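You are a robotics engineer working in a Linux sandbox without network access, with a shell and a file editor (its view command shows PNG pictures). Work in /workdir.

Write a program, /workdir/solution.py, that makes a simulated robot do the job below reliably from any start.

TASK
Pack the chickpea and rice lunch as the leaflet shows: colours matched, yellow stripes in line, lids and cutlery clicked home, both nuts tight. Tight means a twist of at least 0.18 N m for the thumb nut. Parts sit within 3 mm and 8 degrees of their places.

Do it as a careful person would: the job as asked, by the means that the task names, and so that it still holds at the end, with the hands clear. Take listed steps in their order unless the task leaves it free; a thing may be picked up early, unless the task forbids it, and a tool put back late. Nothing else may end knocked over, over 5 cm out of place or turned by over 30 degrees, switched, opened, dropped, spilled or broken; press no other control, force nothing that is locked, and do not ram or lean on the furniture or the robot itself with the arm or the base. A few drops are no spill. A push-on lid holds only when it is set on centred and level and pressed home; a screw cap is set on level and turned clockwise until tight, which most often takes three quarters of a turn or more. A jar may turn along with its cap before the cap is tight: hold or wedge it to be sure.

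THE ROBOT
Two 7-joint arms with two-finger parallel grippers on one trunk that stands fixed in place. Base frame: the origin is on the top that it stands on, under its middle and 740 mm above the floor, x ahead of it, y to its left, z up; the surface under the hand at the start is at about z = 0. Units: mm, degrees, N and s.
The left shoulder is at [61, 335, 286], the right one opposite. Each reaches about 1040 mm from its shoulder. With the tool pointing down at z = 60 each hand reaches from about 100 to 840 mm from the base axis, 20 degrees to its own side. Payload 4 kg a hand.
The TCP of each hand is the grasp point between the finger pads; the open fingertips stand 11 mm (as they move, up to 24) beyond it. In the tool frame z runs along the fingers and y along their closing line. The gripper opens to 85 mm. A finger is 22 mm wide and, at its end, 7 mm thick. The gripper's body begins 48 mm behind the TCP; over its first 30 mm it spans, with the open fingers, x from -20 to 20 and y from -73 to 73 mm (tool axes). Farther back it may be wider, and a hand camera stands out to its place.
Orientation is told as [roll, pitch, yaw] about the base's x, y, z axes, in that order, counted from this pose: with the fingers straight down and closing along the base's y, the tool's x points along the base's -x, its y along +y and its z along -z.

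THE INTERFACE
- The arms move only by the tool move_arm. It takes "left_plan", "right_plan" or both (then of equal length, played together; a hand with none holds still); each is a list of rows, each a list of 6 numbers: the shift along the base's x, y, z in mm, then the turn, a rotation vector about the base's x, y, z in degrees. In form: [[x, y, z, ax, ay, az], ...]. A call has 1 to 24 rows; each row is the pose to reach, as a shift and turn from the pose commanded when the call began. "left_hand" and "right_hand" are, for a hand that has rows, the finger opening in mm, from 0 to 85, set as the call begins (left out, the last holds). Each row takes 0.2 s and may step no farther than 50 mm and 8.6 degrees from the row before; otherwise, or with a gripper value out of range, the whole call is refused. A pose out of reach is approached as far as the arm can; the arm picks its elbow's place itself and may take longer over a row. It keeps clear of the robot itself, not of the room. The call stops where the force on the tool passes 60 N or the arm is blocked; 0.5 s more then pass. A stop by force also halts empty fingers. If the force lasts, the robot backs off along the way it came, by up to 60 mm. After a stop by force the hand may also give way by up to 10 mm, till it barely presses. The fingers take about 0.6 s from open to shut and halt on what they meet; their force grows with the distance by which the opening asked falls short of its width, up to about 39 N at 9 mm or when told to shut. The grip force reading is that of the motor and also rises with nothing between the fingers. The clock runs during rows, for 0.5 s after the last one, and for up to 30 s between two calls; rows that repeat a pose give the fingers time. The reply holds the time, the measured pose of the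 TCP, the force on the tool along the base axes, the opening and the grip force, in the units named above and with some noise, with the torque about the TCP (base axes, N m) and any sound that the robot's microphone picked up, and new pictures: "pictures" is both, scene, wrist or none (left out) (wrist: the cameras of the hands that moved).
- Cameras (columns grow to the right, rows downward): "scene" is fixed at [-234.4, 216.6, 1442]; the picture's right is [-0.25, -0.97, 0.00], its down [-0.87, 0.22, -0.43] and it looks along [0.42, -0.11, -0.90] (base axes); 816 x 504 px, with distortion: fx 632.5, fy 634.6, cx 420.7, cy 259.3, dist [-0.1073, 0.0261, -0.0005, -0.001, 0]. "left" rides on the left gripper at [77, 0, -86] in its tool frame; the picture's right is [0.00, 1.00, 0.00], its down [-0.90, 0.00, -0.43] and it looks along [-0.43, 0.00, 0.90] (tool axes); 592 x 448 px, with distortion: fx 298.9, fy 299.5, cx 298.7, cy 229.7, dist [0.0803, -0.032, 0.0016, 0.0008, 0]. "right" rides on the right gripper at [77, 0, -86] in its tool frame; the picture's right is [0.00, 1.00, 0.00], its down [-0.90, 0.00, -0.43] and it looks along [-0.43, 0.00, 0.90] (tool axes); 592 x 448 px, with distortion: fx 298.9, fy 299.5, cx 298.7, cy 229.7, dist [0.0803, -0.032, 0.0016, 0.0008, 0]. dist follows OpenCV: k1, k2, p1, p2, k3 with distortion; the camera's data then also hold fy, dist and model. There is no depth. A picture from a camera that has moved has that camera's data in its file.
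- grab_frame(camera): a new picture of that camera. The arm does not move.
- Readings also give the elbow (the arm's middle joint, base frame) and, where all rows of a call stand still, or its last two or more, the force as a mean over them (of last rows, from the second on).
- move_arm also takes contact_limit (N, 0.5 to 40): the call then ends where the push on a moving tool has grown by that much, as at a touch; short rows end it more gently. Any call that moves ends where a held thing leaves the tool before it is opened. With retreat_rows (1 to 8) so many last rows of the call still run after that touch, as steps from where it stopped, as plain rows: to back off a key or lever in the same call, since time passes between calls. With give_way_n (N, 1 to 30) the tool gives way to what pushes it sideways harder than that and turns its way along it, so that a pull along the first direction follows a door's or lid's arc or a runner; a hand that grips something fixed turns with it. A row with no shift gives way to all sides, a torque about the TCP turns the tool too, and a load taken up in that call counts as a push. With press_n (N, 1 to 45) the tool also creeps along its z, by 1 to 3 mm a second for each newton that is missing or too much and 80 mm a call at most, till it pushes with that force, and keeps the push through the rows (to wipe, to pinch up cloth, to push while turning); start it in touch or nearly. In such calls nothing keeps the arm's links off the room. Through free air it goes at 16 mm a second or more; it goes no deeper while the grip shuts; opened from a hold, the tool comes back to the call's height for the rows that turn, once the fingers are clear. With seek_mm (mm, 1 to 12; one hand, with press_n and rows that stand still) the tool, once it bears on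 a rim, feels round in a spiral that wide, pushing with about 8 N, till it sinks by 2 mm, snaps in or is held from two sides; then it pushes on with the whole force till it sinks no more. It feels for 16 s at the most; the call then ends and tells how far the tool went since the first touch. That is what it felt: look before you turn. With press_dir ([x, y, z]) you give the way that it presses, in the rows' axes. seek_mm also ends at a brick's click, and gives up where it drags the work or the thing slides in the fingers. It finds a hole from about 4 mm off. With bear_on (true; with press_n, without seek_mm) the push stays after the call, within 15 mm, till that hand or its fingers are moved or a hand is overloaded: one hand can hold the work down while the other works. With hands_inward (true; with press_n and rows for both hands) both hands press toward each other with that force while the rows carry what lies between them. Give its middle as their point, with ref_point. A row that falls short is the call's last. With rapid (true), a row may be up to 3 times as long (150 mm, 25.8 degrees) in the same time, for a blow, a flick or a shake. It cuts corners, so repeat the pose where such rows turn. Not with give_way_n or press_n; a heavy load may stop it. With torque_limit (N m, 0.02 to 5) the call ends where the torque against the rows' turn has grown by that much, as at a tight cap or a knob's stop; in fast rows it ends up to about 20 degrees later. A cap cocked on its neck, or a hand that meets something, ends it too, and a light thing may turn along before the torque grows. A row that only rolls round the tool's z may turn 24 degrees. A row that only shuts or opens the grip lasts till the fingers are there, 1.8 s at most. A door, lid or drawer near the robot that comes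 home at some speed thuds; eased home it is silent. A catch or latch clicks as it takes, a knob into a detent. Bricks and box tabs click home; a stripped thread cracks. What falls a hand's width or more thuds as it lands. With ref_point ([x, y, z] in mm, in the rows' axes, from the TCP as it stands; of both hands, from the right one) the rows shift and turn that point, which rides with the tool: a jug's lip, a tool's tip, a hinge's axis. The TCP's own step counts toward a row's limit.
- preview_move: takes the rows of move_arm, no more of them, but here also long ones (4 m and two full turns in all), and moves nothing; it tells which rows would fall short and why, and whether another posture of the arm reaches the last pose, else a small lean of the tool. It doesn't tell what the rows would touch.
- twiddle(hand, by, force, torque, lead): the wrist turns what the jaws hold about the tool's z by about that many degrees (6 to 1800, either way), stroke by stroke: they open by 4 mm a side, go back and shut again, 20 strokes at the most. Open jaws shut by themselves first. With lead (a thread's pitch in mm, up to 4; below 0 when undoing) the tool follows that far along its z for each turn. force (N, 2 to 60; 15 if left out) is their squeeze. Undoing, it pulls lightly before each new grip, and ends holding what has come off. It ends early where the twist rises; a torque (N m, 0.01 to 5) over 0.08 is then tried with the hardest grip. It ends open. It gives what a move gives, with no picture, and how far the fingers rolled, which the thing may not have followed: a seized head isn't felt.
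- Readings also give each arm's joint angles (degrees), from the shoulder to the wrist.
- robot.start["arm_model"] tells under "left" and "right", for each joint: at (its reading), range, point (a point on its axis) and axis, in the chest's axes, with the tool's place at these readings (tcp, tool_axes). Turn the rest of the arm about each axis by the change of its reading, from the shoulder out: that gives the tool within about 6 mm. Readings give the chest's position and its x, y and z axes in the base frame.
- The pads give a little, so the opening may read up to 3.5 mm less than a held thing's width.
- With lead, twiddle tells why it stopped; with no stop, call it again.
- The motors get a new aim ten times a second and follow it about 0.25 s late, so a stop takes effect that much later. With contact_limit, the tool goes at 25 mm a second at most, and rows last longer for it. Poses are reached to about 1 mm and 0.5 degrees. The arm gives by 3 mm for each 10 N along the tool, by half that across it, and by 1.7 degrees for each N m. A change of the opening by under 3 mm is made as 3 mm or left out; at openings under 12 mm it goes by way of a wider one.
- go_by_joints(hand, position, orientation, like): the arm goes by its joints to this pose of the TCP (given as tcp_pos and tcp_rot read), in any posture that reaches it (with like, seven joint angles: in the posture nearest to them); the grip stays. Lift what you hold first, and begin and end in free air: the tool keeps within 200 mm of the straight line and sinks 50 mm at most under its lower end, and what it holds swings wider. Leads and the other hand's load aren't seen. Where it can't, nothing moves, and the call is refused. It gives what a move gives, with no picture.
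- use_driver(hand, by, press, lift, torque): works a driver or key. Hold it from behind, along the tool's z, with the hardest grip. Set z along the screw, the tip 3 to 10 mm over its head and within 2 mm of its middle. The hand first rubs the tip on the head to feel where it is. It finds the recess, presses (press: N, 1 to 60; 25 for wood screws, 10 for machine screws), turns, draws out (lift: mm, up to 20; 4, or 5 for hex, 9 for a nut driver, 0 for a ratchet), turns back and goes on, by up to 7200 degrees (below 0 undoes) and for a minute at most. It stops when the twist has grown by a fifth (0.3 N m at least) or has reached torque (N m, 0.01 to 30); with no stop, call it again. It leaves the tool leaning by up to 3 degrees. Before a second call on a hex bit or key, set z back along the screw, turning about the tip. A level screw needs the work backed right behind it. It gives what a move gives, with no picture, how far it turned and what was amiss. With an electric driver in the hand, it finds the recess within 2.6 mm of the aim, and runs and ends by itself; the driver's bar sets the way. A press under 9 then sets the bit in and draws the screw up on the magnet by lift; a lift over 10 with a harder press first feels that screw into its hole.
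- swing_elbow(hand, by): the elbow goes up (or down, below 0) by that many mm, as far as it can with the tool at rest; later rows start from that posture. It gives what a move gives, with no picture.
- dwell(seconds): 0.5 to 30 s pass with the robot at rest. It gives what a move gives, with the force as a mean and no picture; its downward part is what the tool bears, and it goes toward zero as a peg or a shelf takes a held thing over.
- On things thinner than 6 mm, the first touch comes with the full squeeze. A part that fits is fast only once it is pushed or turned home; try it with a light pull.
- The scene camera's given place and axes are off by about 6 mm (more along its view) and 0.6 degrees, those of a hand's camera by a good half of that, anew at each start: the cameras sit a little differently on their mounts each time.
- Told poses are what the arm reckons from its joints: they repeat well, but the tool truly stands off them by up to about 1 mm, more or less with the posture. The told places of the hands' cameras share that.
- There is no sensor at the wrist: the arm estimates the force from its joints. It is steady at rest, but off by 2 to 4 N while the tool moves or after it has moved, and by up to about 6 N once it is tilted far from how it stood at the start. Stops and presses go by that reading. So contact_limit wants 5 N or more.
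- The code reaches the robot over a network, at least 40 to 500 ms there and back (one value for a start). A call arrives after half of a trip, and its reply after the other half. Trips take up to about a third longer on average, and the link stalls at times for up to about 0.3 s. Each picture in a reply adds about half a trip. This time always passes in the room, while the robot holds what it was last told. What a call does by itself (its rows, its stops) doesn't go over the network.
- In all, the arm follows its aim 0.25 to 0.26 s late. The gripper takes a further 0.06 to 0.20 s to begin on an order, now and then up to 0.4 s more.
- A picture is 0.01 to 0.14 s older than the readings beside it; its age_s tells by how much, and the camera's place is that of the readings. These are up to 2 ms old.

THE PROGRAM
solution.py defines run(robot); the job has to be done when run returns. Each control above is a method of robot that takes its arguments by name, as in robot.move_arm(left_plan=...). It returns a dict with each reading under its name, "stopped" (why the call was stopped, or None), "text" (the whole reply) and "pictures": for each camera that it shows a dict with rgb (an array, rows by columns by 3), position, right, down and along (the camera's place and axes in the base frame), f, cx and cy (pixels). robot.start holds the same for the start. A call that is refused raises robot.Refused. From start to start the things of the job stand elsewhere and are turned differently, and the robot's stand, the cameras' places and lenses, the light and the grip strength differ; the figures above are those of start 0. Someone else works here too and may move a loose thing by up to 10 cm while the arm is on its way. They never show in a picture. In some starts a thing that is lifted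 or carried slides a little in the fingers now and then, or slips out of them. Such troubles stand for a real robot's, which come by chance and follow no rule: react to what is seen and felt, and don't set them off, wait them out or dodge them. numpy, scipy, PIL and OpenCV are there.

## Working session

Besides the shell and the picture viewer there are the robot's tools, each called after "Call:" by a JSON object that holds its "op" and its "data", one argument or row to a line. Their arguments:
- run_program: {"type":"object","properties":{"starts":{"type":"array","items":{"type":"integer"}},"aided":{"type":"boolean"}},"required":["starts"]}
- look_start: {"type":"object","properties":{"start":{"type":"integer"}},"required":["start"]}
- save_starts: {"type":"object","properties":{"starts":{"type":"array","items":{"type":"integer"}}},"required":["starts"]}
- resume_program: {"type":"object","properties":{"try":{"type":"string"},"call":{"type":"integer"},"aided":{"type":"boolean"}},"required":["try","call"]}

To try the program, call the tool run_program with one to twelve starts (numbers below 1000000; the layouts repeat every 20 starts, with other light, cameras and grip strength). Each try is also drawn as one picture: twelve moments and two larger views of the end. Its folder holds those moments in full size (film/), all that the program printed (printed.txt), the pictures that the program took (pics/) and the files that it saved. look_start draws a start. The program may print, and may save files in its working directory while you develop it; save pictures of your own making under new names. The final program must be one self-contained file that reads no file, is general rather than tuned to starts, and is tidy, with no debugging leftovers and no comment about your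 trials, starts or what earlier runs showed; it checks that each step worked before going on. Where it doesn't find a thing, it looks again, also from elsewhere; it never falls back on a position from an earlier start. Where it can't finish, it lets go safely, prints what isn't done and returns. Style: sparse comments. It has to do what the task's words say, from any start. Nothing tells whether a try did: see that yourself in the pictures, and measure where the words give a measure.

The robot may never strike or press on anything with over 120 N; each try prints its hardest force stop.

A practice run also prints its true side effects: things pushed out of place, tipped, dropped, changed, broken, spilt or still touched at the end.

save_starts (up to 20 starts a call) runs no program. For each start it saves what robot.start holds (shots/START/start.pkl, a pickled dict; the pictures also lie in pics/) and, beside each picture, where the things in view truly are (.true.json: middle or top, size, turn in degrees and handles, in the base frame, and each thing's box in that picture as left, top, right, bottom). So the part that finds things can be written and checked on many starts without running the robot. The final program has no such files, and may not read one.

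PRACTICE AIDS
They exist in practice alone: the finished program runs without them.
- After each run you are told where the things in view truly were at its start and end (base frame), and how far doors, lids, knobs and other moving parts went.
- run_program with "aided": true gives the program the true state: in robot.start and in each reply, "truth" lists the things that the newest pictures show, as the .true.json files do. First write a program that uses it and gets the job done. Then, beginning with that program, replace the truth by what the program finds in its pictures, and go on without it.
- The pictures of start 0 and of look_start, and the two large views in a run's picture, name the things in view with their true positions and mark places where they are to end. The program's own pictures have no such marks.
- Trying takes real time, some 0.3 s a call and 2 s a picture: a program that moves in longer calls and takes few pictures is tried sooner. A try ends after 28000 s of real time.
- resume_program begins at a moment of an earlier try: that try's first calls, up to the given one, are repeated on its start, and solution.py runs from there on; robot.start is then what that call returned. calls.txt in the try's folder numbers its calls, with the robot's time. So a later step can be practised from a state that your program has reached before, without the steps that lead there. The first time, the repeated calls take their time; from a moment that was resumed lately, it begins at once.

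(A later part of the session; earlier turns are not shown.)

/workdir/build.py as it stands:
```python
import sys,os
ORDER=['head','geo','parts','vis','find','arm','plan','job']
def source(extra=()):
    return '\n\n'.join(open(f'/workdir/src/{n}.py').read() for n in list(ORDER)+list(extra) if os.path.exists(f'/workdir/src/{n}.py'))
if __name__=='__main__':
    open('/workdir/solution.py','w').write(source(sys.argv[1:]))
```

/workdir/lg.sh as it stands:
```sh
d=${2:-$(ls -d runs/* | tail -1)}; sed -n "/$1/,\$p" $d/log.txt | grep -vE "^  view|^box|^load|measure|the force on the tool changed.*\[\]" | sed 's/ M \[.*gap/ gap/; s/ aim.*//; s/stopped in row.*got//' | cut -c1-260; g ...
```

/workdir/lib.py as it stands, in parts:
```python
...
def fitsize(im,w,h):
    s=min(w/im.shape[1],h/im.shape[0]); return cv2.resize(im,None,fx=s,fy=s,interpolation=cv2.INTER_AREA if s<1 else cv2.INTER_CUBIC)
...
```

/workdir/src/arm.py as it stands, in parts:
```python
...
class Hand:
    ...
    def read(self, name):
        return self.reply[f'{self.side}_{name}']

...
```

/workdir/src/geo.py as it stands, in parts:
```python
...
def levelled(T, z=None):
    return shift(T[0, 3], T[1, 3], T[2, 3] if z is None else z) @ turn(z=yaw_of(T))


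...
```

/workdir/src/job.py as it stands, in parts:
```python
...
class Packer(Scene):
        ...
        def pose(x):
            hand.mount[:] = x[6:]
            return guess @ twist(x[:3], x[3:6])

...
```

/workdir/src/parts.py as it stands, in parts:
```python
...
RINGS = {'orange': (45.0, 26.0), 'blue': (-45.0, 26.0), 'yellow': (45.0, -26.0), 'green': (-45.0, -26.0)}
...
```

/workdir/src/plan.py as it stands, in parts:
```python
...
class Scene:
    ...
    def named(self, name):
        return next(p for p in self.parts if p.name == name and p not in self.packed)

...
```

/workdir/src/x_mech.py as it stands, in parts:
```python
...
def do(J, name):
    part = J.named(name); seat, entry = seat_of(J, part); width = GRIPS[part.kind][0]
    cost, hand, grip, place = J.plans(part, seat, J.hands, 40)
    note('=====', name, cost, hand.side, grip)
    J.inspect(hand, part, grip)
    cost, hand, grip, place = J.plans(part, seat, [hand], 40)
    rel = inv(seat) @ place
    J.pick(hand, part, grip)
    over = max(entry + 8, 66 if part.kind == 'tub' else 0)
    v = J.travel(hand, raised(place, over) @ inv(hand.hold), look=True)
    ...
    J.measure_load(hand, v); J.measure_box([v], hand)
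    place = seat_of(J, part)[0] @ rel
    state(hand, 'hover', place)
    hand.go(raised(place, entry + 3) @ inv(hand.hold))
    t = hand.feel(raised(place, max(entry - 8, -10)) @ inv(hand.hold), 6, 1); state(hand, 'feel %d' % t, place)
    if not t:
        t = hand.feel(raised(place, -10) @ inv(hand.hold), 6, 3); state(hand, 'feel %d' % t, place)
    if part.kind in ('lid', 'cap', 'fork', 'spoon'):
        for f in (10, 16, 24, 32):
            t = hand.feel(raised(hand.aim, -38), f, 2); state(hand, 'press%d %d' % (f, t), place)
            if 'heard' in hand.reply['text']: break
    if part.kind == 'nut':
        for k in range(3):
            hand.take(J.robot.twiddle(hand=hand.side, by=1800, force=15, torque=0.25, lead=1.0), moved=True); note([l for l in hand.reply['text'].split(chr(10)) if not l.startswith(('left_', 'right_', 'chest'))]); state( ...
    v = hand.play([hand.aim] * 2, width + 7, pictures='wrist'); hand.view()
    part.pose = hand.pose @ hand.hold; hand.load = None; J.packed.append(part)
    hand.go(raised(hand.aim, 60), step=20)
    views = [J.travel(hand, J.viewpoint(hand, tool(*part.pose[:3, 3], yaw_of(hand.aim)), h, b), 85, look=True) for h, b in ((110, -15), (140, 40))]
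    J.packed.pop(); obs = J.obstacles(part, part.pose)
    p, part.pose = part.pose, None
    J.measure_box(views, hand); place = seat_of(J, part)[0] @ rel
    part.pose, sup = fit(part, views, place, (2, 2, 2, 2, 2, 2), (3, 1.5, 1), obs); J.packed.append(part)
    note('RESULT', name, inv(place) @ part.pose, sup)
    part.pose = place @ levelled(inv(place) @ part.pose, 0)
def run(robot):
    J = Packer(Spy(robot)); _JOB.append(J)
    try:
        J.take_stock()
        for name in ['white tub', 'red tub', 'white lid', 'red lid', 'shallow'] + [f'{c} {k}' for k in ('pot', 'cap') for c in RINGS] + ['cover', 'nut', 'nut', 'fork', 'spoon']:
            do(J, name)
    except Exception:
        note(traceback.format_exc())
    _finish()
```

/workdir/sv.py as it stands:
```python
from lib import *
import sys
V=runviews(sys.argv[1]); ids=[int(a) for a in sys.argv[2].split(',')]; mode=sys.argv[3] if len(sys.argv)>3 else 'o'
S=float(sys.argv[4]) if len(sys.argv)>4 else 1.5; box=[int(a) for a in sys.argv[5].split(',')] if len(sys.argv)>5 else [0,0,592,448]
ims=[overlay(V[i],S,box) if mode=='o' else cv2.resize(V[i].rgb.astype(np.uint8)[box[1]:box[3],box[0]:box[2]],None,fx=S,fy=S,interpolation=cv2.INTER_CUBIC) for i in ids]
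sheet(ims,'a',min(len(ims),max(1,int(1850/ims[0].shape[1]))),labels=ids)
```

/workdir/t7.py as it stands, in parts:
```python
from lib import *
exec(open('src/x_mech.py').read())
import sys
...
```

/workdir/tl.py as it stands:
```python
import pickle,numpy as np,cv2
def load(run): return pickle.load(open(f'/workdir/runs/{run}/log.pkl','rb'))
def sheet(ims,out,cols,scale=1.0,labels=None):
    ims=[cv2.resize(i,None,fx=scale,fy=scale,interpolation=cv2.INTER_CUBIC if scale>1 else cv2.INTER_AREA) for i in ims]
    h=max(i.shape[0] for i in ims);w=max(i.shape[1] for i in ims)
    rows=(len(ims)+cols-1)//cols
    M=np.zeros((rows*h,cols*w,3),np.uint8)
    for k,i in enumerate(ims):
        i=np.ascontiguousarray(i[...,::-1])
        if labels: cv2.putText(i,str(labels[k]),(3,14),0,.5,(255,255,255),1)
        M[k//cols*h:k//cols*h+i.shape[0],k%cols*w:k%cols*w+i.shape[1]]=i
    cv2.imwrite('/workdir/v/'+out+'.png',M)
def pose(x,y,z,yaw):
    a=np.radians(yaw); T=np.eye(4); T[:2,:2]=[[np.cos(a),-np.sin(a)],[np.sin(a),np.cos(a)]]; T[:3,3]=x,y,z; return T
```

```bash
cd /workdir; grep -E "RESULT|=====" runs/013_start4/log.txt; bash lg.sh "===== orange cap"; sed -n '/===== blue cap/,$p' runs/013_start4/log.txt | grep -E "^load|^box|^measure|view"
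```

```text
===== white tub 2.19 left [0.0 21.0 47.8 y-90.0 t0.0]
RESULT white tub [0.4 1.0 -0.3 y-0.3 t0.3] 0.90
===== red tub 2.78 left [0.0 21.0 47.8 y90.0 t0.0]
RESULT red tub [-0.5 0.1 -0.7 y-0.2 t0.9] 0.84
===== white lid 3.02 right [0.0 -21.0 22.6 y90.0 t0.0]
RESULT white lid [-0.2 0.0 -0.3 y-0.2 t0.4] 0.98
===== red lid 3.36 right [0.0 -24.4 23.6 y-90.0 t10.0]
RESULT red lid [-0.4 0.4 -0.2 y-0.3 t0.5] 0.92
===== shallow 0.00 left [0.0 56.8 44.3 y-0.0 t0.0]
RESULT shallow [0.5 -0.2 0.5 y-0.1 t0.1] 0.85
===== orange pot 0.28 left [0.0 0.0 34.9 y60.0 t0.0]
RESULT orange pot [-0.7 0.2 -0.7 y0.1 t0.9] 0.79
===== blue pot 0.26 left [0.0 0.0 34.9 y15.0 t0.0]
RESULT blue pot [-3.8 -0.4 4.5 y-0.1 t0.4] 0.57
===== yellow pot 0.26 left [0.0 0.0 34.9 y15.0 t0.0]
RESULT yellow pot [-1.1 0.3 -0.0 y-0.0 t0.4] 0.82
===== green pot 0.26 left [0.0 0.0 34.9 y15.0 t0.0]
RESULT green pot [-3.1 -2.7 4.0 y-0.1 t4.0] 0.71
===== orange cap 1.48 right [3.9 0.0 26.3 y-0.0 t10.0]
RESULT orange cap [0.9 -0.5 -2.9 y0.4 t2.0] 0.68
===== blue cap 0.85 left [0.0 0.0 25.9 y-0.0 t0.0]
===== orange cap 1.48 right [3.9 0.0 26.3 y-0.0 t10.0]
grip orange cap 43.20 43.90 [-1.2, 2.1, -1.2]
    hover [-0.8 0.4 17.1 y-0.2 t0.1] F [0.4, 2.1, -0.5] gap 43.20
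    hover [0.5 0.1 12.9 y0.3 t0.1] F [-0.5, 2.0, -0.1] gap 43.20
    hover [-0.8 0.3 12.7 y0.3 t0.2] F [-0.8, 1.6, -0.4] gap 43.20
    feel 0 [-0.1 0.1 1.6 y0.3 t0.2] F [0.7, 1.0, 0.6] gap 43.20
    feel 1 [-1.0 -0.3 1.4 y0.3 t0.2] F [-0.3, 1.4, 2.2] gap 43.20
  call 308 move_arm  ['heard: snap']
    press10 1 [-1.0 0.3 -1.2 y0.3 t0.2] F [-0.4, 1.4, 0.0] gap 43.20
RESULT orange cap [0.9 -0.5 -2.9 y0.4 t2.0] 0.68
===== blue cap 0.85 left [0.0 0.0 25.9 y-0.0 t0.0]
grip blue cap 43.50 44.90 [0.0, 0.2, 0.8]
    hover [-0.5 -0.4 17.5 y-0.2 t0.4] F [-1.8, 2.4, -0.6] gap 43.50
    hover [-0.1 0.3 13.3 y-0.1 t0.4] F [-0.8, 1.5, 0.1] gap 43.50
    hover [-0.2 0.3 13.4 y-0.1 t0.4] F [-0.8, 1.4, 0.2] gap 43.50
    feel 1 [-0.4 0.1 7.4 y-0.2 t0.4] F [-0.5, 1.1, 1.1] gap 43.50
    press10 1 [-1.3 0.1 2.8 y-0.1 t0.3] F [0.0, 2.5, 2.2] gap 43.50
    press16 1 [-1.9 0.2 2.7 y-0.3 t0.2] F [-0.1, 1.5, 2.4] gap 43.50
    press24 1 [-2.5 0.3 2.3 y-0.3 t0.2] F [-1.2, 1.3, 3.2] gap 43.20
    press32 1 [-6.0 0.7 -17.4 y-0.3 t1.2] F [-2.4, 1.4, 4.0] gap 42.90
Traceback (most recent call last):
  File "solution.py", line 1243, in run
    do(J, name)
    ~~^^^^^^^^^
  File "solution.py", line 1230, in do
    hand.go(raised(hand.aim, 60), step=20)
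    ~~~~~~~^^^^^^^^^^^^^^^^^^^^^^^^^^^^^^^
  File "solution.py", line 841, in go
    return self.follow([self.aim, goal], opening, look, step)
           ~~~~~~~~~~~^^^^^^^^^^^^^^^^^^^^^^^^^^^^^^^^^^^^^^^
  File "solution.py", line 837, in follow
    raise Trouble(f'the {self.side} arm did not get through ({stopped or "it fell short"})')
<run_path>.Trouble: the left arm did not get through (it fell short)

  view 107 call 322 left [297.8 -79.7 145.1 y9.6 t3.8] (0.85 -0.33 1.57) [48, 34, -21, 95, 19, 54, 93]
  view 108 call 324 left [244.0 -88.2 90.9 y11.8 t3.9] (0.47 0.01 1.78) [56, 37, -19, 101, 21, 45, 81]
measure blue cap [254.7 -85.9 4.3 y19.7 t2.7] 0.85 [254.3 -85.9 6.0 y33.9 t0.0] 0.90
  view 109 call 330 left [255.3 -86.2 71.6 y33.6 t0.5] (0.98 -0.31 1.41) [55, 39, -14, 101, 14, 42, 70]
load blue cap (-0.94 0.28 0.03 0.00 0.01 -0.11) 0.69 61
  view 110 call 333 left [493.4 195.6 137.3 y165.3 t0.9] (0.60 0.24 1.69) [28, 31, 17, 100, -12, 51, 9]
load blue cap (0.10 0.14 0.01 0.01 -0.01 -0.02) 0.63 58
box [463.7 151.2 6.0 y-88.8 t0.0] [0.2 -0.2 0.2 y-0.2 t0.0] 0.53
  view 111 call 334 left [492.7 195.1 133.0 y165.3 t0.9] (0.02 -0.16 1.22) [28, 31, 17, 100, -12, 51, 9]
load blue cap (0.09 0.06 0.00 0.01 -0.01 -0.05) 0.60 59
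box [463.6 151.2 6.0 y-88.9 t0.0] [-0.0 -0.1 -0.0 y-0.1 t0.0] 0.54
  view 112 call 335 left [492.8 195.1 133.1 y165.3 t0.9] (0.25 -0.22 1.37) [28, 31, 17, 100, -12, 51, 9]
load blue cap (0.01 -0.02 0.00 0.01 -0.02 -0.02) 0.58 58
box [463.6 151.2 6.0 y-88.9 t0.0] [-0.0 0.0 0.0 y0.0 t0.0] 0.53
  view 113 call 342 left [497.5 193.5 102.6 y165.1 t1.3] (4.94 -1.83 0.27) [27, 34, 15, 102, -13, 44, 10]
```

```bash
cd /workdir; sed -n '/===== blue pot/,/===== orange cap/p' runs/013_start4/log.txt | grep -E "view|RESULT|feel" | cut -c1-100; python3 sv.py 013_start4 81,82,97,98 r 1.55
```

```text
  view 71 call 213 left [378.4 -93.7 147.9 y12.5 t1.5] (-0.08 -0.26 1.29) [37, 41, -27, 82, 18, 60, 
  view 72 call 215 left [324.8 -106.3 98.6 y12.5 t1.4] (-0.54 -0.46 1.69) [44, 42, -23, 90, 18, 51, 
  view 73 call 221 left [334.0 -103.9 82.1 y8.3 t0.3] (-0.61 -0.23 1.16) [44, 44, -24, 89, 21, 51, 9
  view 74 call 224 left [489.3 196.7 123.8 y165.8 t0.7] (-0.51 0.21 1.29) [24, 31, 11, 102, -9, 48, 
  view 75 call 225 left [488.8 196.1 119.4 y166.3 t0.7] (-0.18 -0.60 1.03) [24, 32, 11, 102, -9, 47,
  view 76 call 226 left [488.9 196.1 119.5 y166.3 t0.7] (-0.16 -0.47 1.14) [24, 32, 11, 102, -9, 47,
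    feel 1 [-0.2 0.5 -0.1 y0.0 t0.3] F [-1.3, 0.8, 2.8] M [-0.11, -0.3, -0.06] gap 37.80 aim (0.16 0
  view 77 call 229 left [488.8 196.2 108.2 y166.3 t0.6] (-0.26 -0.35 -0.08) [24, 33, 11, 103, -9, 45
  view 78 call 232 left [502.1 191.8 182.5 y166.2 t0.4] (-0.84 -0.50 0.54) [25, 28, 12, 94, -7, 59, 
  view 79 call 234 left [449.2 204.8 211.9 y166.2 t0.3] (-0.30 -0.53 -0.06) [27, 19, 12, 102, -5, 59
RESULT blue pot [-3.8 -0.4 4.5 y-0.1 t0.4] 0.57
  view 80 call 237 left [432.2 -26.1 163.6 y17.2 t0.1] (0.30 -0.28 -0.05) [29, 38, -25, 84, 17, 62, 
  view 81 call 239 left [379.1 -42.8 98.8 y17.2 t0.2] (0.11 -0.03 0.13) [35, 40, -23, 94, 19, 50, 98
  view 82 call 245 left [388.8 -39.7 81.1 y18.6 t0.3] (0.03 0.03 0.15) [34, 42, -22, 93, 20, 49, 97]
  view 83 call 248 left [439.4 105.7 121.6 y165.7 t0.7] (0.19 0.32 0.51) [37, 30, 11, 104, -8, 46, -
  view 84 call 249 left [439.6 105.6 117.1 y165.7 t0.7] (-0.22 -0.08 -0.42) [37, 31, 10, 104, -8, 46
  view 85 call 250 left [439.6 105.6 117.2 y165.7 t0.7] (-0.20 -0.22 -0.35) [37, 31, 10, 104, -8, 46
    feel 0 [-0.3 0.4 -0.7 y-0.3 t0.2] F [-1.2, 0.0, 2.3] M [0.01, -0.08, -0.17] gap 38.10 aim (-0.07
    feel 1 [-0.1 0.5 -0.6 y-0.3 t0.3] F [-1.9, 1.1, 0.4] M [-0.1, -0.15, -0.23] gap 38.10 aim (0.13 
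  view 86 call 254 left [439.7 105.4 106.9 y165.7 t0.7] (-0.03 -0.40 1.32) [37, 32, 10, 105, -9, 44,
  view 87 call 257 left [452.9 101.4 183.2 y165.7 t0.2] (-0.11 -0.08 1.34) [38, 27, 12, 96, -6, 58, 
  view 88 call 259 left [399.8 114.2 213.2 y165.7 t0.2] (0.15 -0.62 1.34) [41, 18, 11, 103, -4, 59, 
RESULT yellow pot [-1.1 0.3 -0.0 y-0.0 t0.4] 0.82
  view 89 call 262 left [387.2 -178.0 153.1 y11.1 t2.5] (-0.23 -0.54 0.88) [47, 49, -25, 64, 22, 70,
  view 90 call 264 left [333.2 -188.8 99.9 y12.3 t2.7] (-0.12 -0.15 0.86) [52, 50, -23, 73, 23, 61, 
  view 91 call 270 left [343.3 -187.4 82.4 y12.2 t0.1] (-0.30 -0.85 1.46) [49, 53, -25, 71, 22, 61, 
  view 92 call 273 left [438.3 195.0 123.2 y165.5 t0.3] (-0.38 -0.31 0.77) [27, 26, 10, 111, -7, 43,
  view 93 call 274 left [438.4 195.0 119.7 y165.5 t0.3] (0.09 -0.25 1.27) [26, 27, 10, 111, -7, 43, 
  view 94 call 275 left [438.4 195.0 119.8 y165.5 t0.3] (0.13 -0.30 1.35) [26, 27, 10, 111, -7, 43, 
    feel 0 [-0.6 0.5 -0.3 y-0.1 t0.2] F [-1.0, 1.7, 1.2] M [-0.18, -0.38, 0.02] gap 38.10 aim (-0.11
    feel 1 [-0.4 0.9 -0.3 y-0.1 t0.2] F [-0.8, 1.2, 0.0] M [-0.04, -0.28, -0.01] gap 38.10 aim (0.19
  view 95 call 279 left [438.2 194.5 108.1 y165.5 t0.3] (-0.09 -0.82 1.58) [26, 28, 10, 112, -7, 41,
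  view 96 call 282 left [450.8 190.7 183.1 y165.5 t0.3] (-0.27 -0.19 1.43) [27, 22, 11, 104, -5, 55,
  view 97 call 284 left [397.5 204.5 213.1 y165.5 t0.3] (-0.29 -0.03 1.43) [28, 13, 10, 110, -3, 57,
RESULT green pot [-3.1 -2.7 4.0 y-0.1 t4.0] 0.71
```

View /workdir/v/a.png

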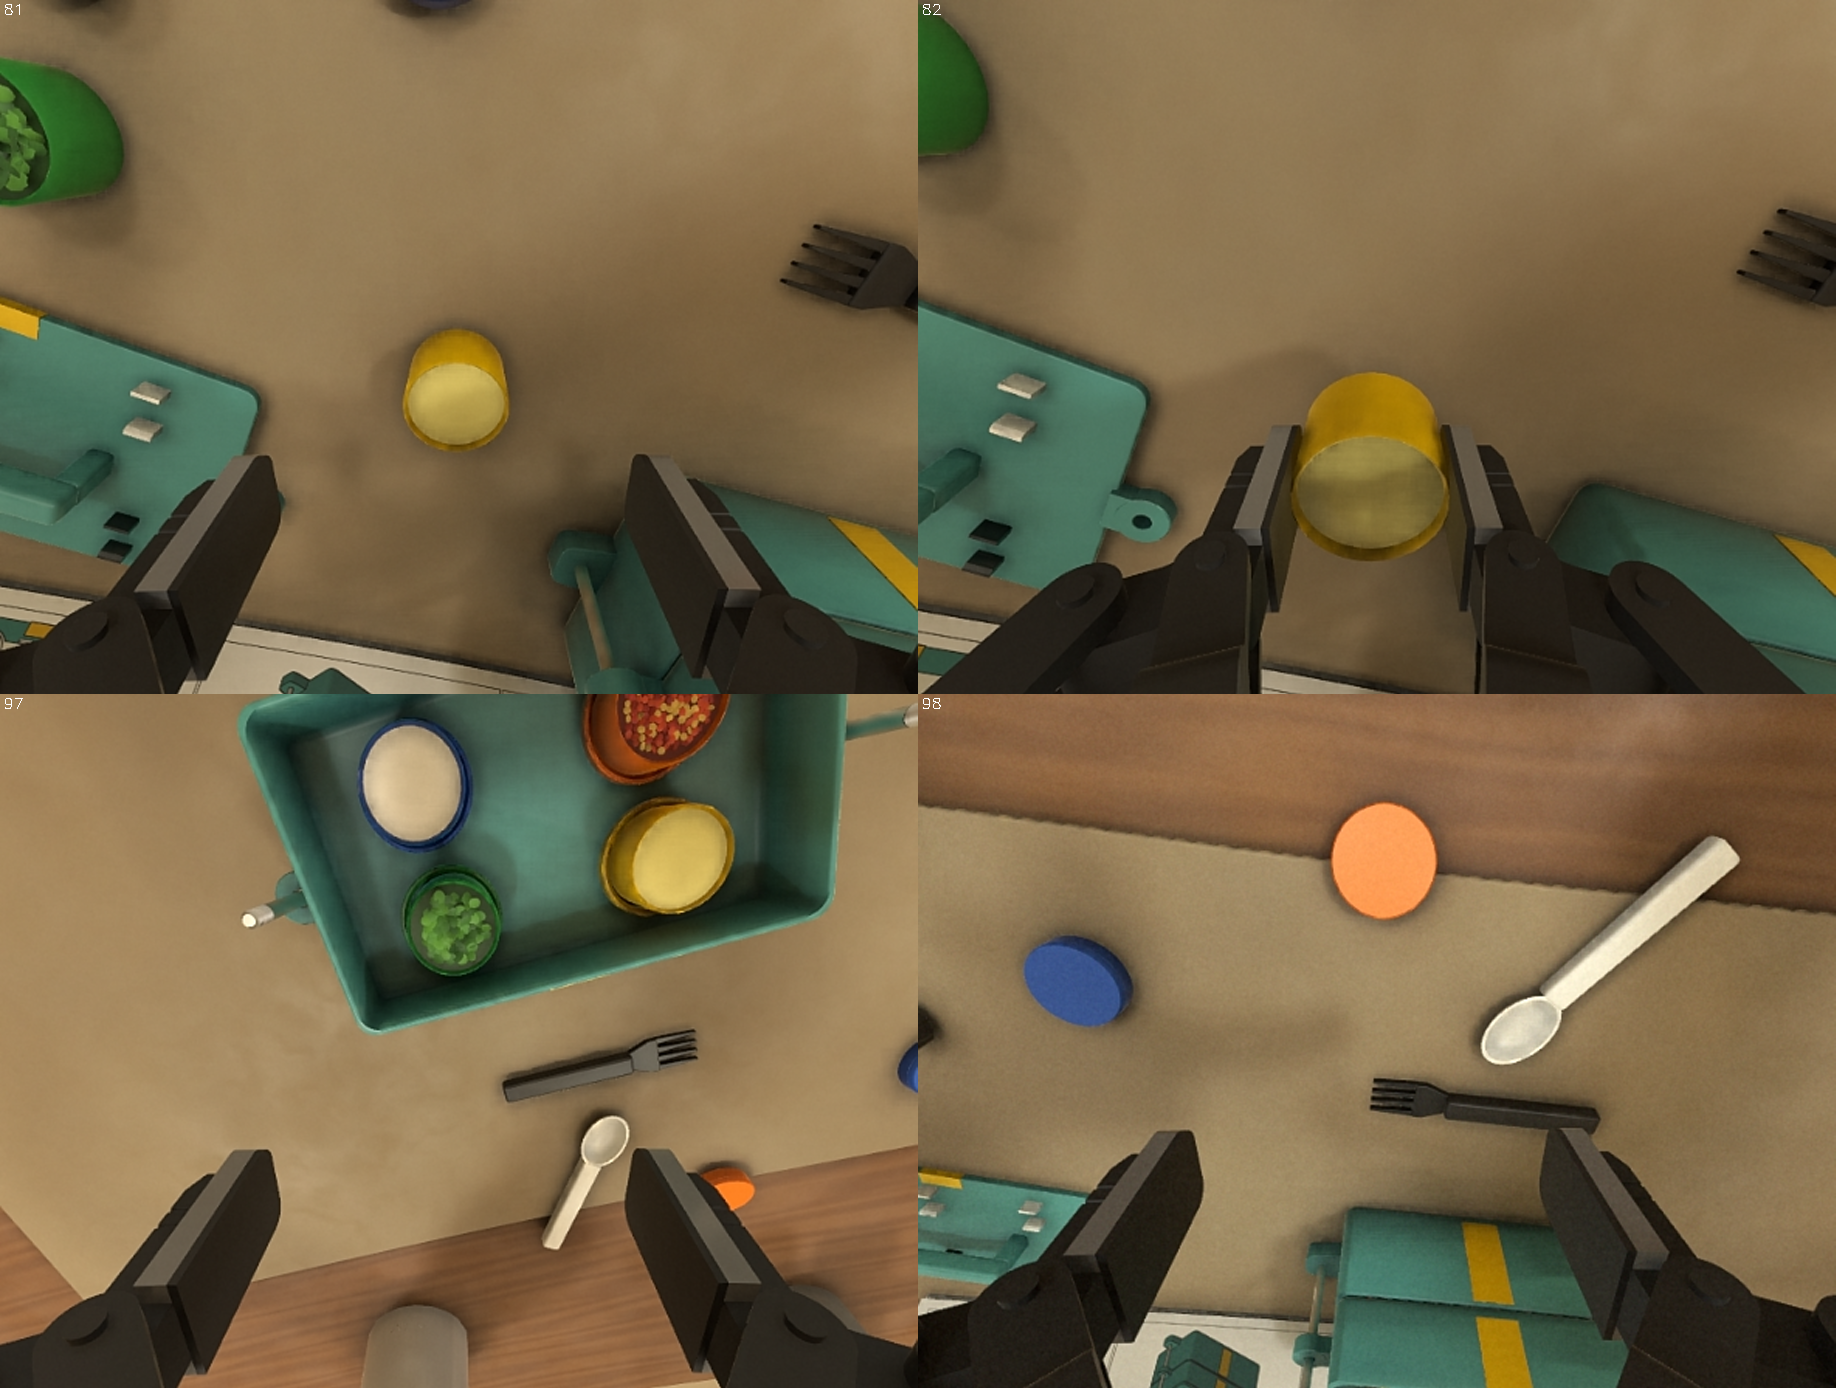

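```bash
cd /workdir; python3 - <<'E'
p='src/x_mech.py'; s=open(p).read()
s=s.replace("    part.pose = place @ levelled(inv(place) @ part.pose, 0)\n","    part.pose = place @ levelled(inv(place) @ part.pose, 0) if part.kind in ('tub', 'shallow', 'cover') else place\n")
s=s.replace("for f in (10, 16, 24, 32):","for f in ((10, 16, 22) if 'heard' not in hand.reply['text'] else ()):")
open(p,'w').write(s)
E
python3 build.py x_log x_mech
```

```text
(no output)
```

Call:
{"op": "run_program", "data": {
  "starts": [4]
}}

```text
start 4: the program ran to its end; ended at 701 s after 381 calls; force stops 0; side effects: none; picture: runs/014_start4/film.png
truly, at the start (base frame, mm): deep lunch tier middle [464.0, 151.0, 70.0], turned -89.0 degrees; rice tub middle [300.0, 574.0, 29.0], turned 36.0 degrees; chickpea tub middle [351.0, 459.0, 29.0], turned 86.0 degrees; shallow lunch tier middle [497.0, 420.0, 28.0], turned -101.0 degrees; cilantro pot middle [344.0, -186.0, 21.0], turned 10.0 degrees; lemon pot middle [389.0, -39.0, 21.0], turned -71.0 degrees; yogurt pot middle [335.0, -103.0, 21.0], turned 116.0 degrees; chili pot middle [192.0, -18.0, 21.0], turned -4.0 degrees; lunch box cover middle [466.0, -212.0, 24.0], turned -97.0 degrees; rice tub lid middle [187.0, 306.0, 12.0], turned -35.0 degrees; chickpea tub lid middle [327.0, 327.0, 12.0], turned -129.0 degrees; green pot cap middle [182.0, -171.0, 11.0], turned -45.0 degrees; yellow pot cap middle [276.0, -302.0, 10.0], turned 75.0 degrees; blue pot cap middle [254.0, -86.0, 12.0], turned -89.0 degrees; orange pot cap middle [180.0, 54.0, 11.0], turned 70.0 degrees; lunch spoon middle [213.0, 155.0, 12.0], turned -31.0 degrees
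truly, at the end (base frame, mm): deep lunch tier middle [464.0, 151.0, 70.0], turned -89.0 degrees; shallow lunch tier middle [464.0, 151.0, 90.0], turned -89.0 degrees; cilantro pot middle [438.0, 196.0, 87.0], turned 177.0 degrees; lemon pot middle [440.0, 105.0, 87.0], turned 82.0 degrees; yogurt pot middle [490.0, 196.0, 87.0], turned -84.0 degrees; chili pot middle [491.0, 107.0, 87.0], turned 178.0 degrees; lunch box cover middle [466.0, -212.0, 24.0], turned -97.0 degrees; green pot cap middle [146.0, -137.0, 6.0], turned -47.0 degrees; yellow pot cap middle [440.0, 105.0, 100.0], turned 156.0 degrees; blue pot cap middle [490.0, 196.0, 100.0], turned 25.0 degrees; orange pot cap middle [491.0, 107.0, 100.0], turned -141.0 degrees; lunch spoon middle [213.0, 155.0, 12.0], turned -31.0 degrees; lunch fork middle [306.0, 129.0, 12.0], turned -89.0 degrees; thumb nut middle [558.0, 223.0, 14.0], turned 73.0 degrees; thumb nut middle [292.0, -180.0, 14.0], turned -89.0 degrees; brown carton left wall middle [115.0, -807.0, 9.0], turned to 2.0 degrees (shut 90.0, open 0.0)
truly, parts that move: brown carton left wall turns from 90 (shut) to 0 (open) degrees: 2 at the start, 2 to 2 on the way, 2 at the end
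```

```bash
cd /workdir; bash lg.sh "===== blue cap" | grep -v hover
```

```text
===== blue cap 0.75 left [0.0 0.0 25.6 y-0.0 t0.0]
grip blue cap 43.50 44.50 [-0.7, 1.7, -0.6]
    feel 0 [-0.4 -0.0 0.8 y-0.2 t0.3] F [-1.9, 0.7, 1.1] gap 43.50
    feel 1 [-1.0 -0.1 0.7 y-0.2 t0.3] F [-2.0, 1.0, 1.3] gap 43.50
  call 342 move_arm  ['heard: snap']
    press10 1 [-0.6 0.4 -0.2 y-0.2 t0.4] F [-1.4, 1.1, 1.5] gap 43.50
RESULT blue cap [-0.7 0.4 -1.2 y0.5 t2.9] 0.72
===== yellow cap 2.02 left [1.9 3.3 25.8 y60.0 t10.0]
grip yellow cap 43.20 44.30 [-0.2, 1.5, 0.3]
    feel 0 [-0.7 -0.4 0.6 y-0.3 t0.2] F [-1.0, 1.7, 4.1] gap 43.20
  call 366 move_arm  ['heard: snap']
    feel 1 [-0.6 -0.0 -0.4 y-0.3 t0.1] F [-0.8, 0.8, 1.4] gap 43.20
RESULT yellow cap [-0.8 -0.1 -1.5 y0.4 t2.7] 0.74
===== green cap 1.84 left [3.9 -0.0 27.4 y180.0 t10.0]
grip green cap 0.00 36.40 [-1.9, 0.7, 2.7]
Traceback (most recent call last):
  File "solution.py", line 1243, in run
    do(J, name)
    ~~^^^^^^^^^
  File "solution.py", line 1206, in do
    J.pick(hand, part, grip)
    ~~~~~~^^^^^^^^^^^^^^^^^^
  File "solution.py", line 1144, in pick
    raise Trouble(f'the grip missed the {part.name}')
<run_path>.Trouble: the grip missed the green cap
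```

```bash
cd /workdir; sed -n '/===== green cap/,$p' runs/014_start4/log.txt | head -8; tail -5 runs/014_start4/calls.txt | cut -c1-250; n=$(grep -c "^  view" runs/014_start4/log.txt); python3 sv.py 014_start4 $((n-2)),$((n-1)) o 1.5; ls runs/014_start4; cat runs/014_start4/printed.txt | head
```

```text
===== green cap 1.84 left [3.9 -0.0 27.4 y180.0 t10.0]
  view 125 call 374 left [135.7 -175.8 135.8 y-174.2 t6.9] (0.22 -0.24 0.06) [96, 37, 17, 90, -4, 54, -86]
  view 126 call 376 left [189.8 -169.4 91.5 y-172.3 t7.3] (0.22 0.13 -0.15) [90, 40, 17, 93, -6, 46, -81]
measure green cap [184.1 -171.1 4.8 y17.4 t17.5] 0.82 [183.5 -171.1 6.0 y28.5 t0.0] 0.52
grip green cap 0.00 36.40 [-1.9, 0.7, 2.7]
Traceback (most recent call last):
  File "solution.py", line 1243, in run
    do(J, name)
377 694.8 s preview_move
378 696.1 s move_arm
379 697.1 s move_arm
380 699.0 s move_arm
381 700.6 s move_arm
calls.txt
film
film.png
log.txt
pics
printed.txt
replies.txt
solution.py
views.pkl
```

View /workdir/v/a.png

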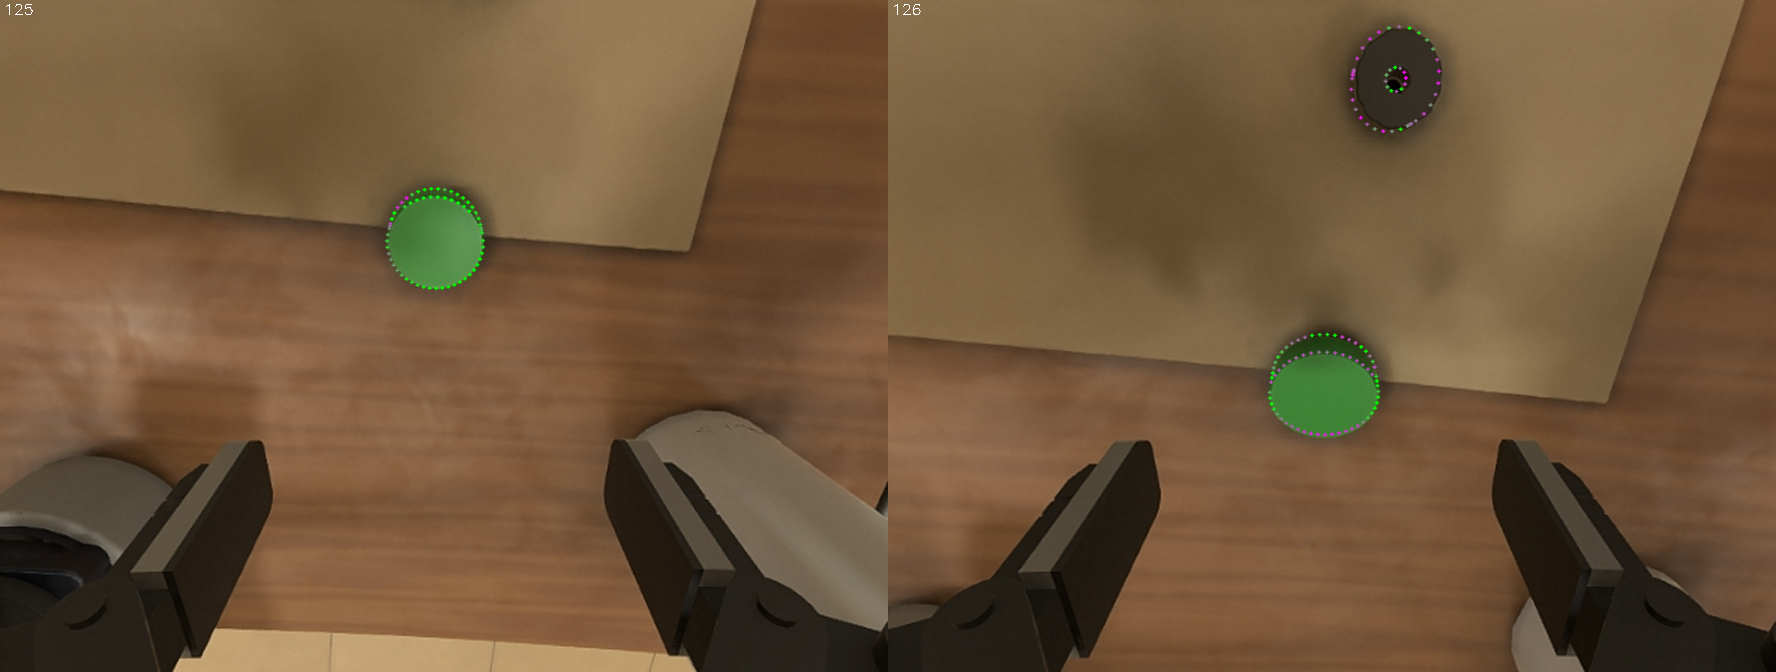

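```bash
cd /workdir; awk '/^37[89] |^38[01] /{p=1} p' runs/014_start4/replies.txt | grep -vE "^right_|chest|elbow|joint" | cut -c1-200; ls runs/014_start4/film; python3 - <<'E'
from lib import *
import glob
fs=sorted(glob.glob('runs/014_start4/film/*'))
ims=[cv2.cvtColor(cv2.imread(f),cv2.COLOR_BGR2RGB) for f in fs[-3:]]
print([i.shape for i in ims],fs[-3:])
sheet([fitsize(i,900,700) for i in ims[-2:]],'a',2)
E
```

```text
378 move_arm {'left_hand': 57.6} => t: 696.1
left_tcp_pos: [179.9, -171.5, 90.9]
left_tcp_rot: [0.4, 7.5, -177.0]
left_force: [-0.3, 0.6, -0.3]
left_moment: [-0.14, -0.02, -0.11]
left_finger_gap: 57.9
left_grip_force: 0.1
379 move_arm {} => t: 697.1
left_tcp_pos: [179.7, -171.7, 55.7]
left_tcp_rot: [0.3, 7.5, -177.0]
left_force: [-2.1, 1.0, 1.2]
left_moment: [-0.17, -0.12, -0.06]
left_finger_gap: 57.9
left_grip_force: 0.2
380 move_arm {'contact_limit': 8} => t: 699.0
left_tcp_pos: [180.5, -171.4, 31.1]
left_tcp_rot: [0.4, 7.5, -177.0]
left_force: [-1.9, 0.6, 2.7]
left_moment: [-0.12, -0.1, 0.03]
left_finger_gap: 57.9
left_grip_force: 0.2
381 move_arm {'left_hand': 0.0} => t: 700.6
left_tcp_pos: [180.4, -171.4, 31.4]
left_tcp_rot: [0.4, 7.5, -177.0]
left_force: [-1.9, 0.7, 2.7]
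left_mean force: [-1.95, 0.72, 2.62]
left_moment: [-0.13, -0.1, 0.02]
left_finger_gap: 0.0
left_grip_force: 36.4
00_0s.png
01_26s.png
02_53s.png
03_103s.png
04_135s.png
05_170s.png
06_210s.png
07_264s.png
08_331s.png
09_463s.png
10_573s.png
11_701s.png
[(400, 640, 3), (400, 640, 3), (400, 640, 3)] ['runs/014_start4/film/09_463s.png', 'runs/014_start4/film/10_573s.png', 'runs/014_start4/film/11_701s.png']
```

View /workdir/v/a.png

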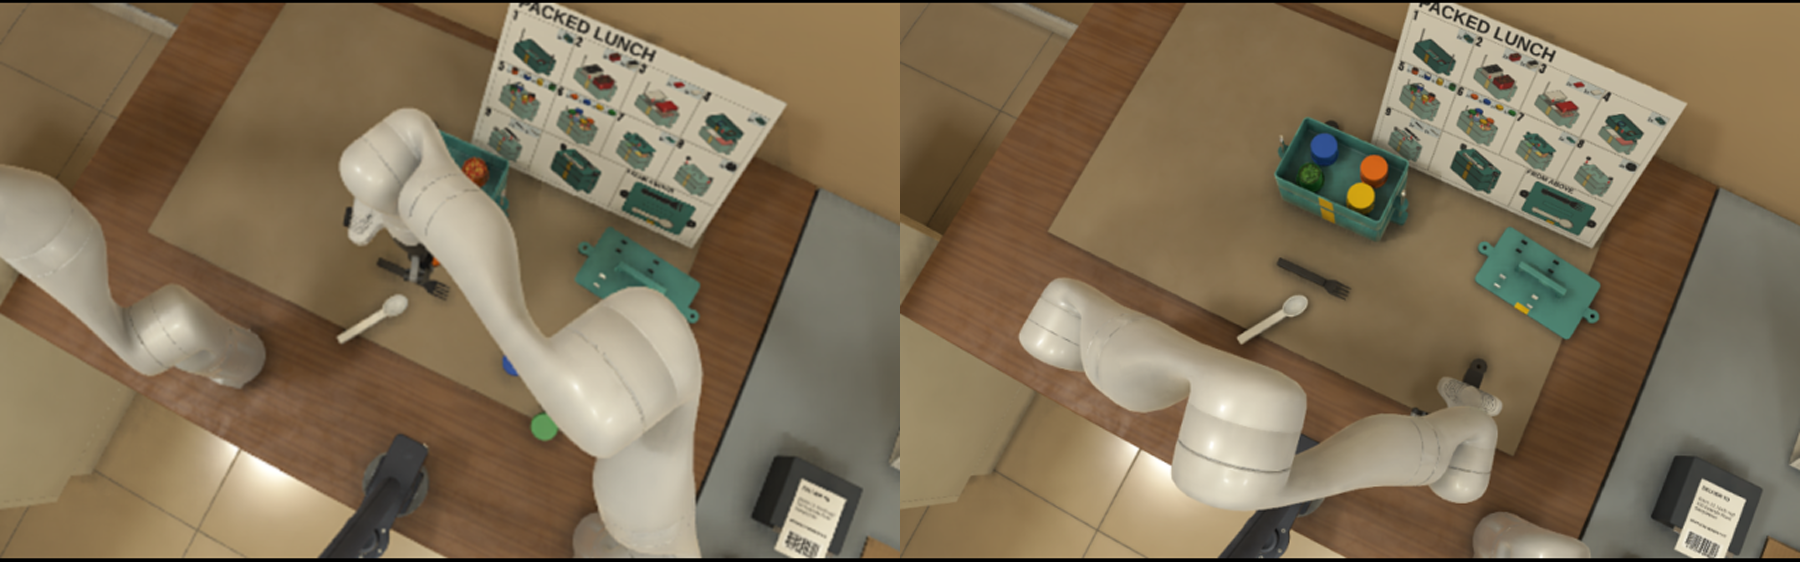

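```bash
cd /workdir; python3 - <<'E'
p='src/x_mech.py'; s=open(p).read()
s=s.replace("['white tub', 'red tub', 'white lid', 'red lid', 'shallow'] + [f'{c} {k}' for k in ('pot', 'cap') for c in RINGS] + ['cover', 'nut', 'nut', 'fork', 'spoon']","['shallow', 'cover', 'fork', 'spoon', 'nut', 'nut']")
s=s.replace("    part = J.named(name); seat","    part = J.named(name) if name != 'nut' else min((p for p in J.parts if p.kind == 'nut' and p not in J.packed), key=lambda p: p.pose[0, 3]); seat")
open(p,'w').write(s)
E
python3 build.py x_log x_mech
```

```text
(no output)
```

Call:
{"op": "run_program", "data": {
  "starts": [4,0]
}}

```text
start 4: the program ran to its end; ended at 549 s after 216 calls; force stops 0; side effects: none; picture: runs/015_start4/film.png
truly, at the start (base frame, mm): deep lunch tier middle [464.0, 151.0, 70.0], turned -89.0 degrees; rice tub middle [300.0, 574.0, 29.0], turned 36.0 degrees; chickpea tub middle [351.0, 459.0, 29.0], turned 86.0 degrees; shallow lunch tier middle [497.0, 420.0, 28.0], turned -101.0 degrees; cilantro pot middle [344.0, -186.0, 21.0], turned 10.0 degrees; lemon pot middle [389.0, -39.0, 21.0], turned -71.0 degrees; yogurt pot middle [335.0, -103.0, 21.0], turned 116.0 degrees; chili pot middle [192.0, -18.0, 21.0], turned -4.0 degrees; lunch box cover middle [466.0, -212.0, 24.0], turned -97.0 degrees; rice tub lid middle [187.0, 306.0, 12.0], turned -35.0 degrees; chickpea tub lid middle [327.0, 327.0, 12.0], turned -129.0 degrees; green pot cap middle [182.0, -171.0, 11.0], turned -45.0 degrees; yellow pot cap middle [276.0, -302.0, 10.0], turned 75.0 degrees; blue pot cap middle [254.0, -86.0, 12.0], turned -89.0 degrees; orange pot cap middle [180.0, 54.0, 11.0], turned 70.0 degrees; lunch spoon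 middle [213.0, 155.0, 12.0], turned -31.0 degrees
truly, at the end (base frame, mm): deep lunch tier middle [460.0, 145.0, 70.0], turned -84.0 degrees; rice tub middle [300.0, 574.0, 29.0], turned 36.0 degrees; chickpea tub middle [351.0, 459.0, 29.0], turned 86.0 degrees; shallow lunch tier middle [460.0, 146.0, 90.0], turned -85.0 degrees; cilantro pot middle [344.0, -186.0, 21.0], turned 10.0 degrees; lemon pot middle [389.0, -39.0, 21.0], turned -71.0 degrees; yogurt pot middle [335.0, -103.0, 21.0], turned 116.0 degrees; chili pot middle [192.0, -18.0, 21.0], turned -4.0 degrees; lunch box cover middle [459.0, 146.0, 130.0], turned -84.0 degrees; rice tub lid middle [187.0, 306.0, 12.0], turned -35.0 degrees; chickpea tub lid middle [327.0, 327.0, 12.0], turned -129.0 degrees; green pot cap middle [182.0, -171.0, 11.0], turned -45.0 degrees; yellow pot cap middle [276.0, -302.0, 10.0], turned 75.0 degrees; blue pot cap middle [254.0, -86.0, 12.0], turned -89.0 degrees; orange pot cap middle [180.0, 54.0, 11.0], turned 70.0 degrees; lunch spoon middle [423.0, 143.0, 123.0], turned -84.0 degrees

start 0: the program ran to its end; ended at 231 s after 92 calls; force stops 0; side effects: none; picture: runs/015_start0/film.png
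truly, at the start (base frame, mm): deep lunch tier middle [473.0, 60.0, 70.0], turned -90.0 degrees; rice tub middle [333.0, 495.0, 29.0], turned -30.0 degrees; chickpea tub middle [536.0, 249.0, 29.0], turned 96.0 degrees; shallow lunch tier middle [535.0, 394.0, 28.0], turned -166.0 degrees; cilantro pot middle [380.0, -239.0, 21.0], turned 98.0 degrees; lemon pot middle [321.0, -27.0, 21.0], turned 116.0 degrees; yogurt pot middle [369.0, -338.0, 21.0], turned -103.0 degrees; chili pot middle [375.0, 99.0, 21.0], turned 12.0 degrees; lunch box cover middle [475.0, -240.0, 24.0], turned -90.0 degrees; rice tub lid middle [202.0, 119.0, 12.0], turned 46.0 degrees; chickpea tub lid middle [218.0, 320.0, 12.0], turned -121.0 degrees; green pot cap middle [276.0, -160.0, 12.0], turned 37.0 degrees; yellow pot cap middle [178.0, -234.0, 10.0], turned 119.0 degrees; blue pot cap middle [281.0, -397.0, 9.0], turned 151.0 degrees; orange pot cap middle [183.0, -133.0, 10.0], turned -23.0 degrees; lunch spoon middle [210.0, -7.0, 12.0], turned 165.0 degrees
truly, at the end (base frame, mm): deep lunch tier middle [474.0, 60.0, 70.0], turned -90.0 degrees; rice tub middle [333.0, 495.0, 29.0], turned -30.0 degrees; chickpea tub middle [536.0, 249.0, 29.0], turned 96.0 degrees; shallow lunch tier middle [474.0, 60.0, 90.0], turned -90.0 degrees; cilantro pot middle [380.0, -239.0, 21.0], turned 98.0 degrees; lemon pot middle [321.0, -27.0, 21.0], turned 116.0 degrees; yogurt pot middle [369.0, -338.0, 21.0], turned -103.0 degrees; chili pot middle [375.0, 99.0, 21.0], turned 12.0 degrees; lunch box cover middle [474.0, -239.0, 24.0], turned -90.0 degrees; rice tub lid middle [202.0, 119.0, 12.0], turned 46.0 degrees; chickpea tub lid middle [218.0, 320.0, 12.0], turned -121.0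 degrees; green pot cap middle [276.0, -160.0, 12.0], turned 37.0 degrees; yellow pot cap middle [178.0, -234.0, 10.0], turned 119.0 degrees; blue pot cap middle [281.0, -397.0, 9.0], turned 151.0 degrees; orange pot cap middle [183.0, -133.0, 10.0], turned -23.0 degrees; lunch spoon middle [210.0, -7.0, 12.0], turned 165.0 degrees
```

```bash
cd /workdir; for s in 4 0; do bash lg.sh "===== cover" runs/015_start$s | grep -v hover; done
```

```text
===== cover 0.27 right [0.0 0.0 44.5 y-0.0 t0.0]
grip cover 12.20 44.70 [-2.2, 3.4, 0.5]
    feel 1 [-0.2 -0.0 20.9 y0.1 t0.3] F [-0.4, 0.3, -1.7] gap 12.20
RESULT cover [1.3 -0.8 0.9 y0.5 t0.3] 0.72
===== fork 1.81 right [-18.7 0.0 28.3 y-0.0 t10.0]
grip fork 14.40 44.70 [-1.9, 2.6, 0.0]
    feel 0 [-1.1 0.5 4.9 y-0.2 t0.7] F [-1.9, 1.0, 4.6] gap 14.40
    feel 1 [-0.6 0.2 4.7 y-0.1 t0.7] F [-1.9, 0.0, 0.5] gap 14.10
    press10 1 [-0.6 0.5 4.6 y-0.2 t0.5] F [-1.4, -0.6, 2.2] gap 14.10
    press16 1 [-1.5 1.3 3.8 y-0.0 t1.1] F [-0.8, -0.6, 2.8] gap 14.10
  call 124 move_arm  ['heard: snap']
    press22 1 [-1.6 1.2 3.1 y0.2 t1.1] F [-0.9, -0.4, 1.3] gap 14.10
RESULT fork [-1.0 0.4 1.9 y-0.0 t1.4] 0.75
===== spoon 2.37 right [-23.0 0.0 26.6 y-0.0 t0.0]
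grip spoon 14.10 44.70 [-0.2, 0.2, -1.3]
    feel 0 [-1.6 -0.7 4.9 y-0.0 t0.6] F [-2.8, 2.1, 1.3] gap 14.10
    feel 1 [-1.1 -1.0 3.3 y-0.0 t0.5] F [-2.9, 3.1, -0.6] gap 14.10
    press10 1 [-1.2 -1.0 3.2 y-0.3 t0.6] F [-2.3, 2.6, -1.0] gap 14.10
    press16 1 [-1.3 -0.9 3.1 y-0.2 t0.6] F [-2.8, 3.4, -0.7] gap 14.10
  call 150 move_arm  ['heard: snap']
    press22 1 [-1.4 -1.1 1.8 y-0.3 t0.5] F [-3.8, 2.0, -0.1] gap 14.10
RESULT spoon [-1.1 -0.2 1.4 y0.2 t2.6] 0.84
===== nut 0.13 left [0.0 0.0 27.0 y-0.0 t0.0]
grip nut 26.90 44.50 [-1.2, 1.2, 0.4]
    feel 1 [-0.9 0.3 -0.7 y0.2 t0.0] F [-1.2, 0.8, 0.1] gap 26.90
  call 181 twiddle the grip shut on nothing ['heard: thud']
['t: 375.8', 'heard: thud', 'fingers rolled: 280.0', 'strokes: 2', 'stopped: the grip shut on nothing']
    twiddled [-1.8 -1.2 -3.8 y-99.8 t0.3] F [-0.2, 0.6, 0.7] gap 0.00
  call 182 twiddle the jaws are shut, and hold nothing []
['t: 377.9', 'fingers rolled: 0.0', 'strokes: 0', 'stopped: the jaws are shut, and hold nothing']
    twiddled [-1.8 -1.1 -3.9 y-99.8 t0.3] F [-0.3, 0.6, 0.7] gap 0.00
  call 183 twiddle the jaws are shut, and hold nothing []
['t: 380.0', 'fingers rolled: 0.0', 'strokes: 0', 'stopped: the jaws are shut, and hold nothing']
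    twiddled [-1.8 -1.1 -3.9 y-99.8 t0.3] F [-0.2, 0.6, 0.7] gap 0.00
RESULT nut [0.2 1.4 -0.7 y-0.0 t0.3] 0.04
===== nut 2.27 left [7.1 4.1 29.3 y-150.0 t20.0]
grip nut 26.90 44.30 [-2.7, 1.3, 1.6]
    feel 0 [0.4 0.3 -8.5 y-0.2 t0.2] F [-0.5, -1.1, -0.2] gap 26.90
    feel 0 [0.4 0.2 -8.5 y-0.1 t0.3] F [-0.7, -0.3, 2.6] gap 26.90
['t: 485.0', 'fingers rolled: 539.0', 'strokes: 8']
    twiddled [6.2 3.4 -6.1 y-73.6 t11.1] F [-0.9, 0.5, -2.3] gap 40.30
  call 209 twiddle the grip shut on nothing []
['t: 539.8', 'fingers rolled: 529.0', 'strokes: 4', 'stopped: the grip shut on nothing']
    twiddled [8.2 1.5 0.3 y-10.8 t1.5] F [-0.6, 1.3, -0.9] gap 0.00
  call 210 twiddle the jaws are shut, and hold nothing []
['t: 541.9', 'fingers rolled: 0.0', 'strokes: 0', 'stopped: the jaws are shut, and hold nothing']
    twiddled [8.2 1.4 0.4 y-10.8 t1.6] F [-1.3, 1.8, -1.4] gap 0.00
RESULT nut [2.8 -1.1 -8.1 y-0.1 t0.7] 0.77
===== cover 0.00 right [0.0 0.0 44.5 y-0.0 t0.0]
grip cover 12.00 38.90 [1.3, -0.6, -1.3]
Traceback (most recent call last):
  File "solution.py", line 1243, in run
    do(J, name)
    ~~^^^^^^^^^
  File "solution.py", line 1206, in do
    J.pick(hand, part, grip)
    ~~~~~~^^^^^^^^^^^^^^^^^^
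  File "solution.py", line 1146, in pick
  File "solution.py", line 841, in go
    return self.follow([self.aim, goal], opening, look, step)
           ~~~~~~~~~~~^^^^^^^^^^^^^^^^^^^^^^^^^^^^^^^^^^^^^^^
  File "solution.py", line 837, in follow
    raise Trouble(f'the {self.side} arm did not get through ({stopped or "it fell short"})')
```

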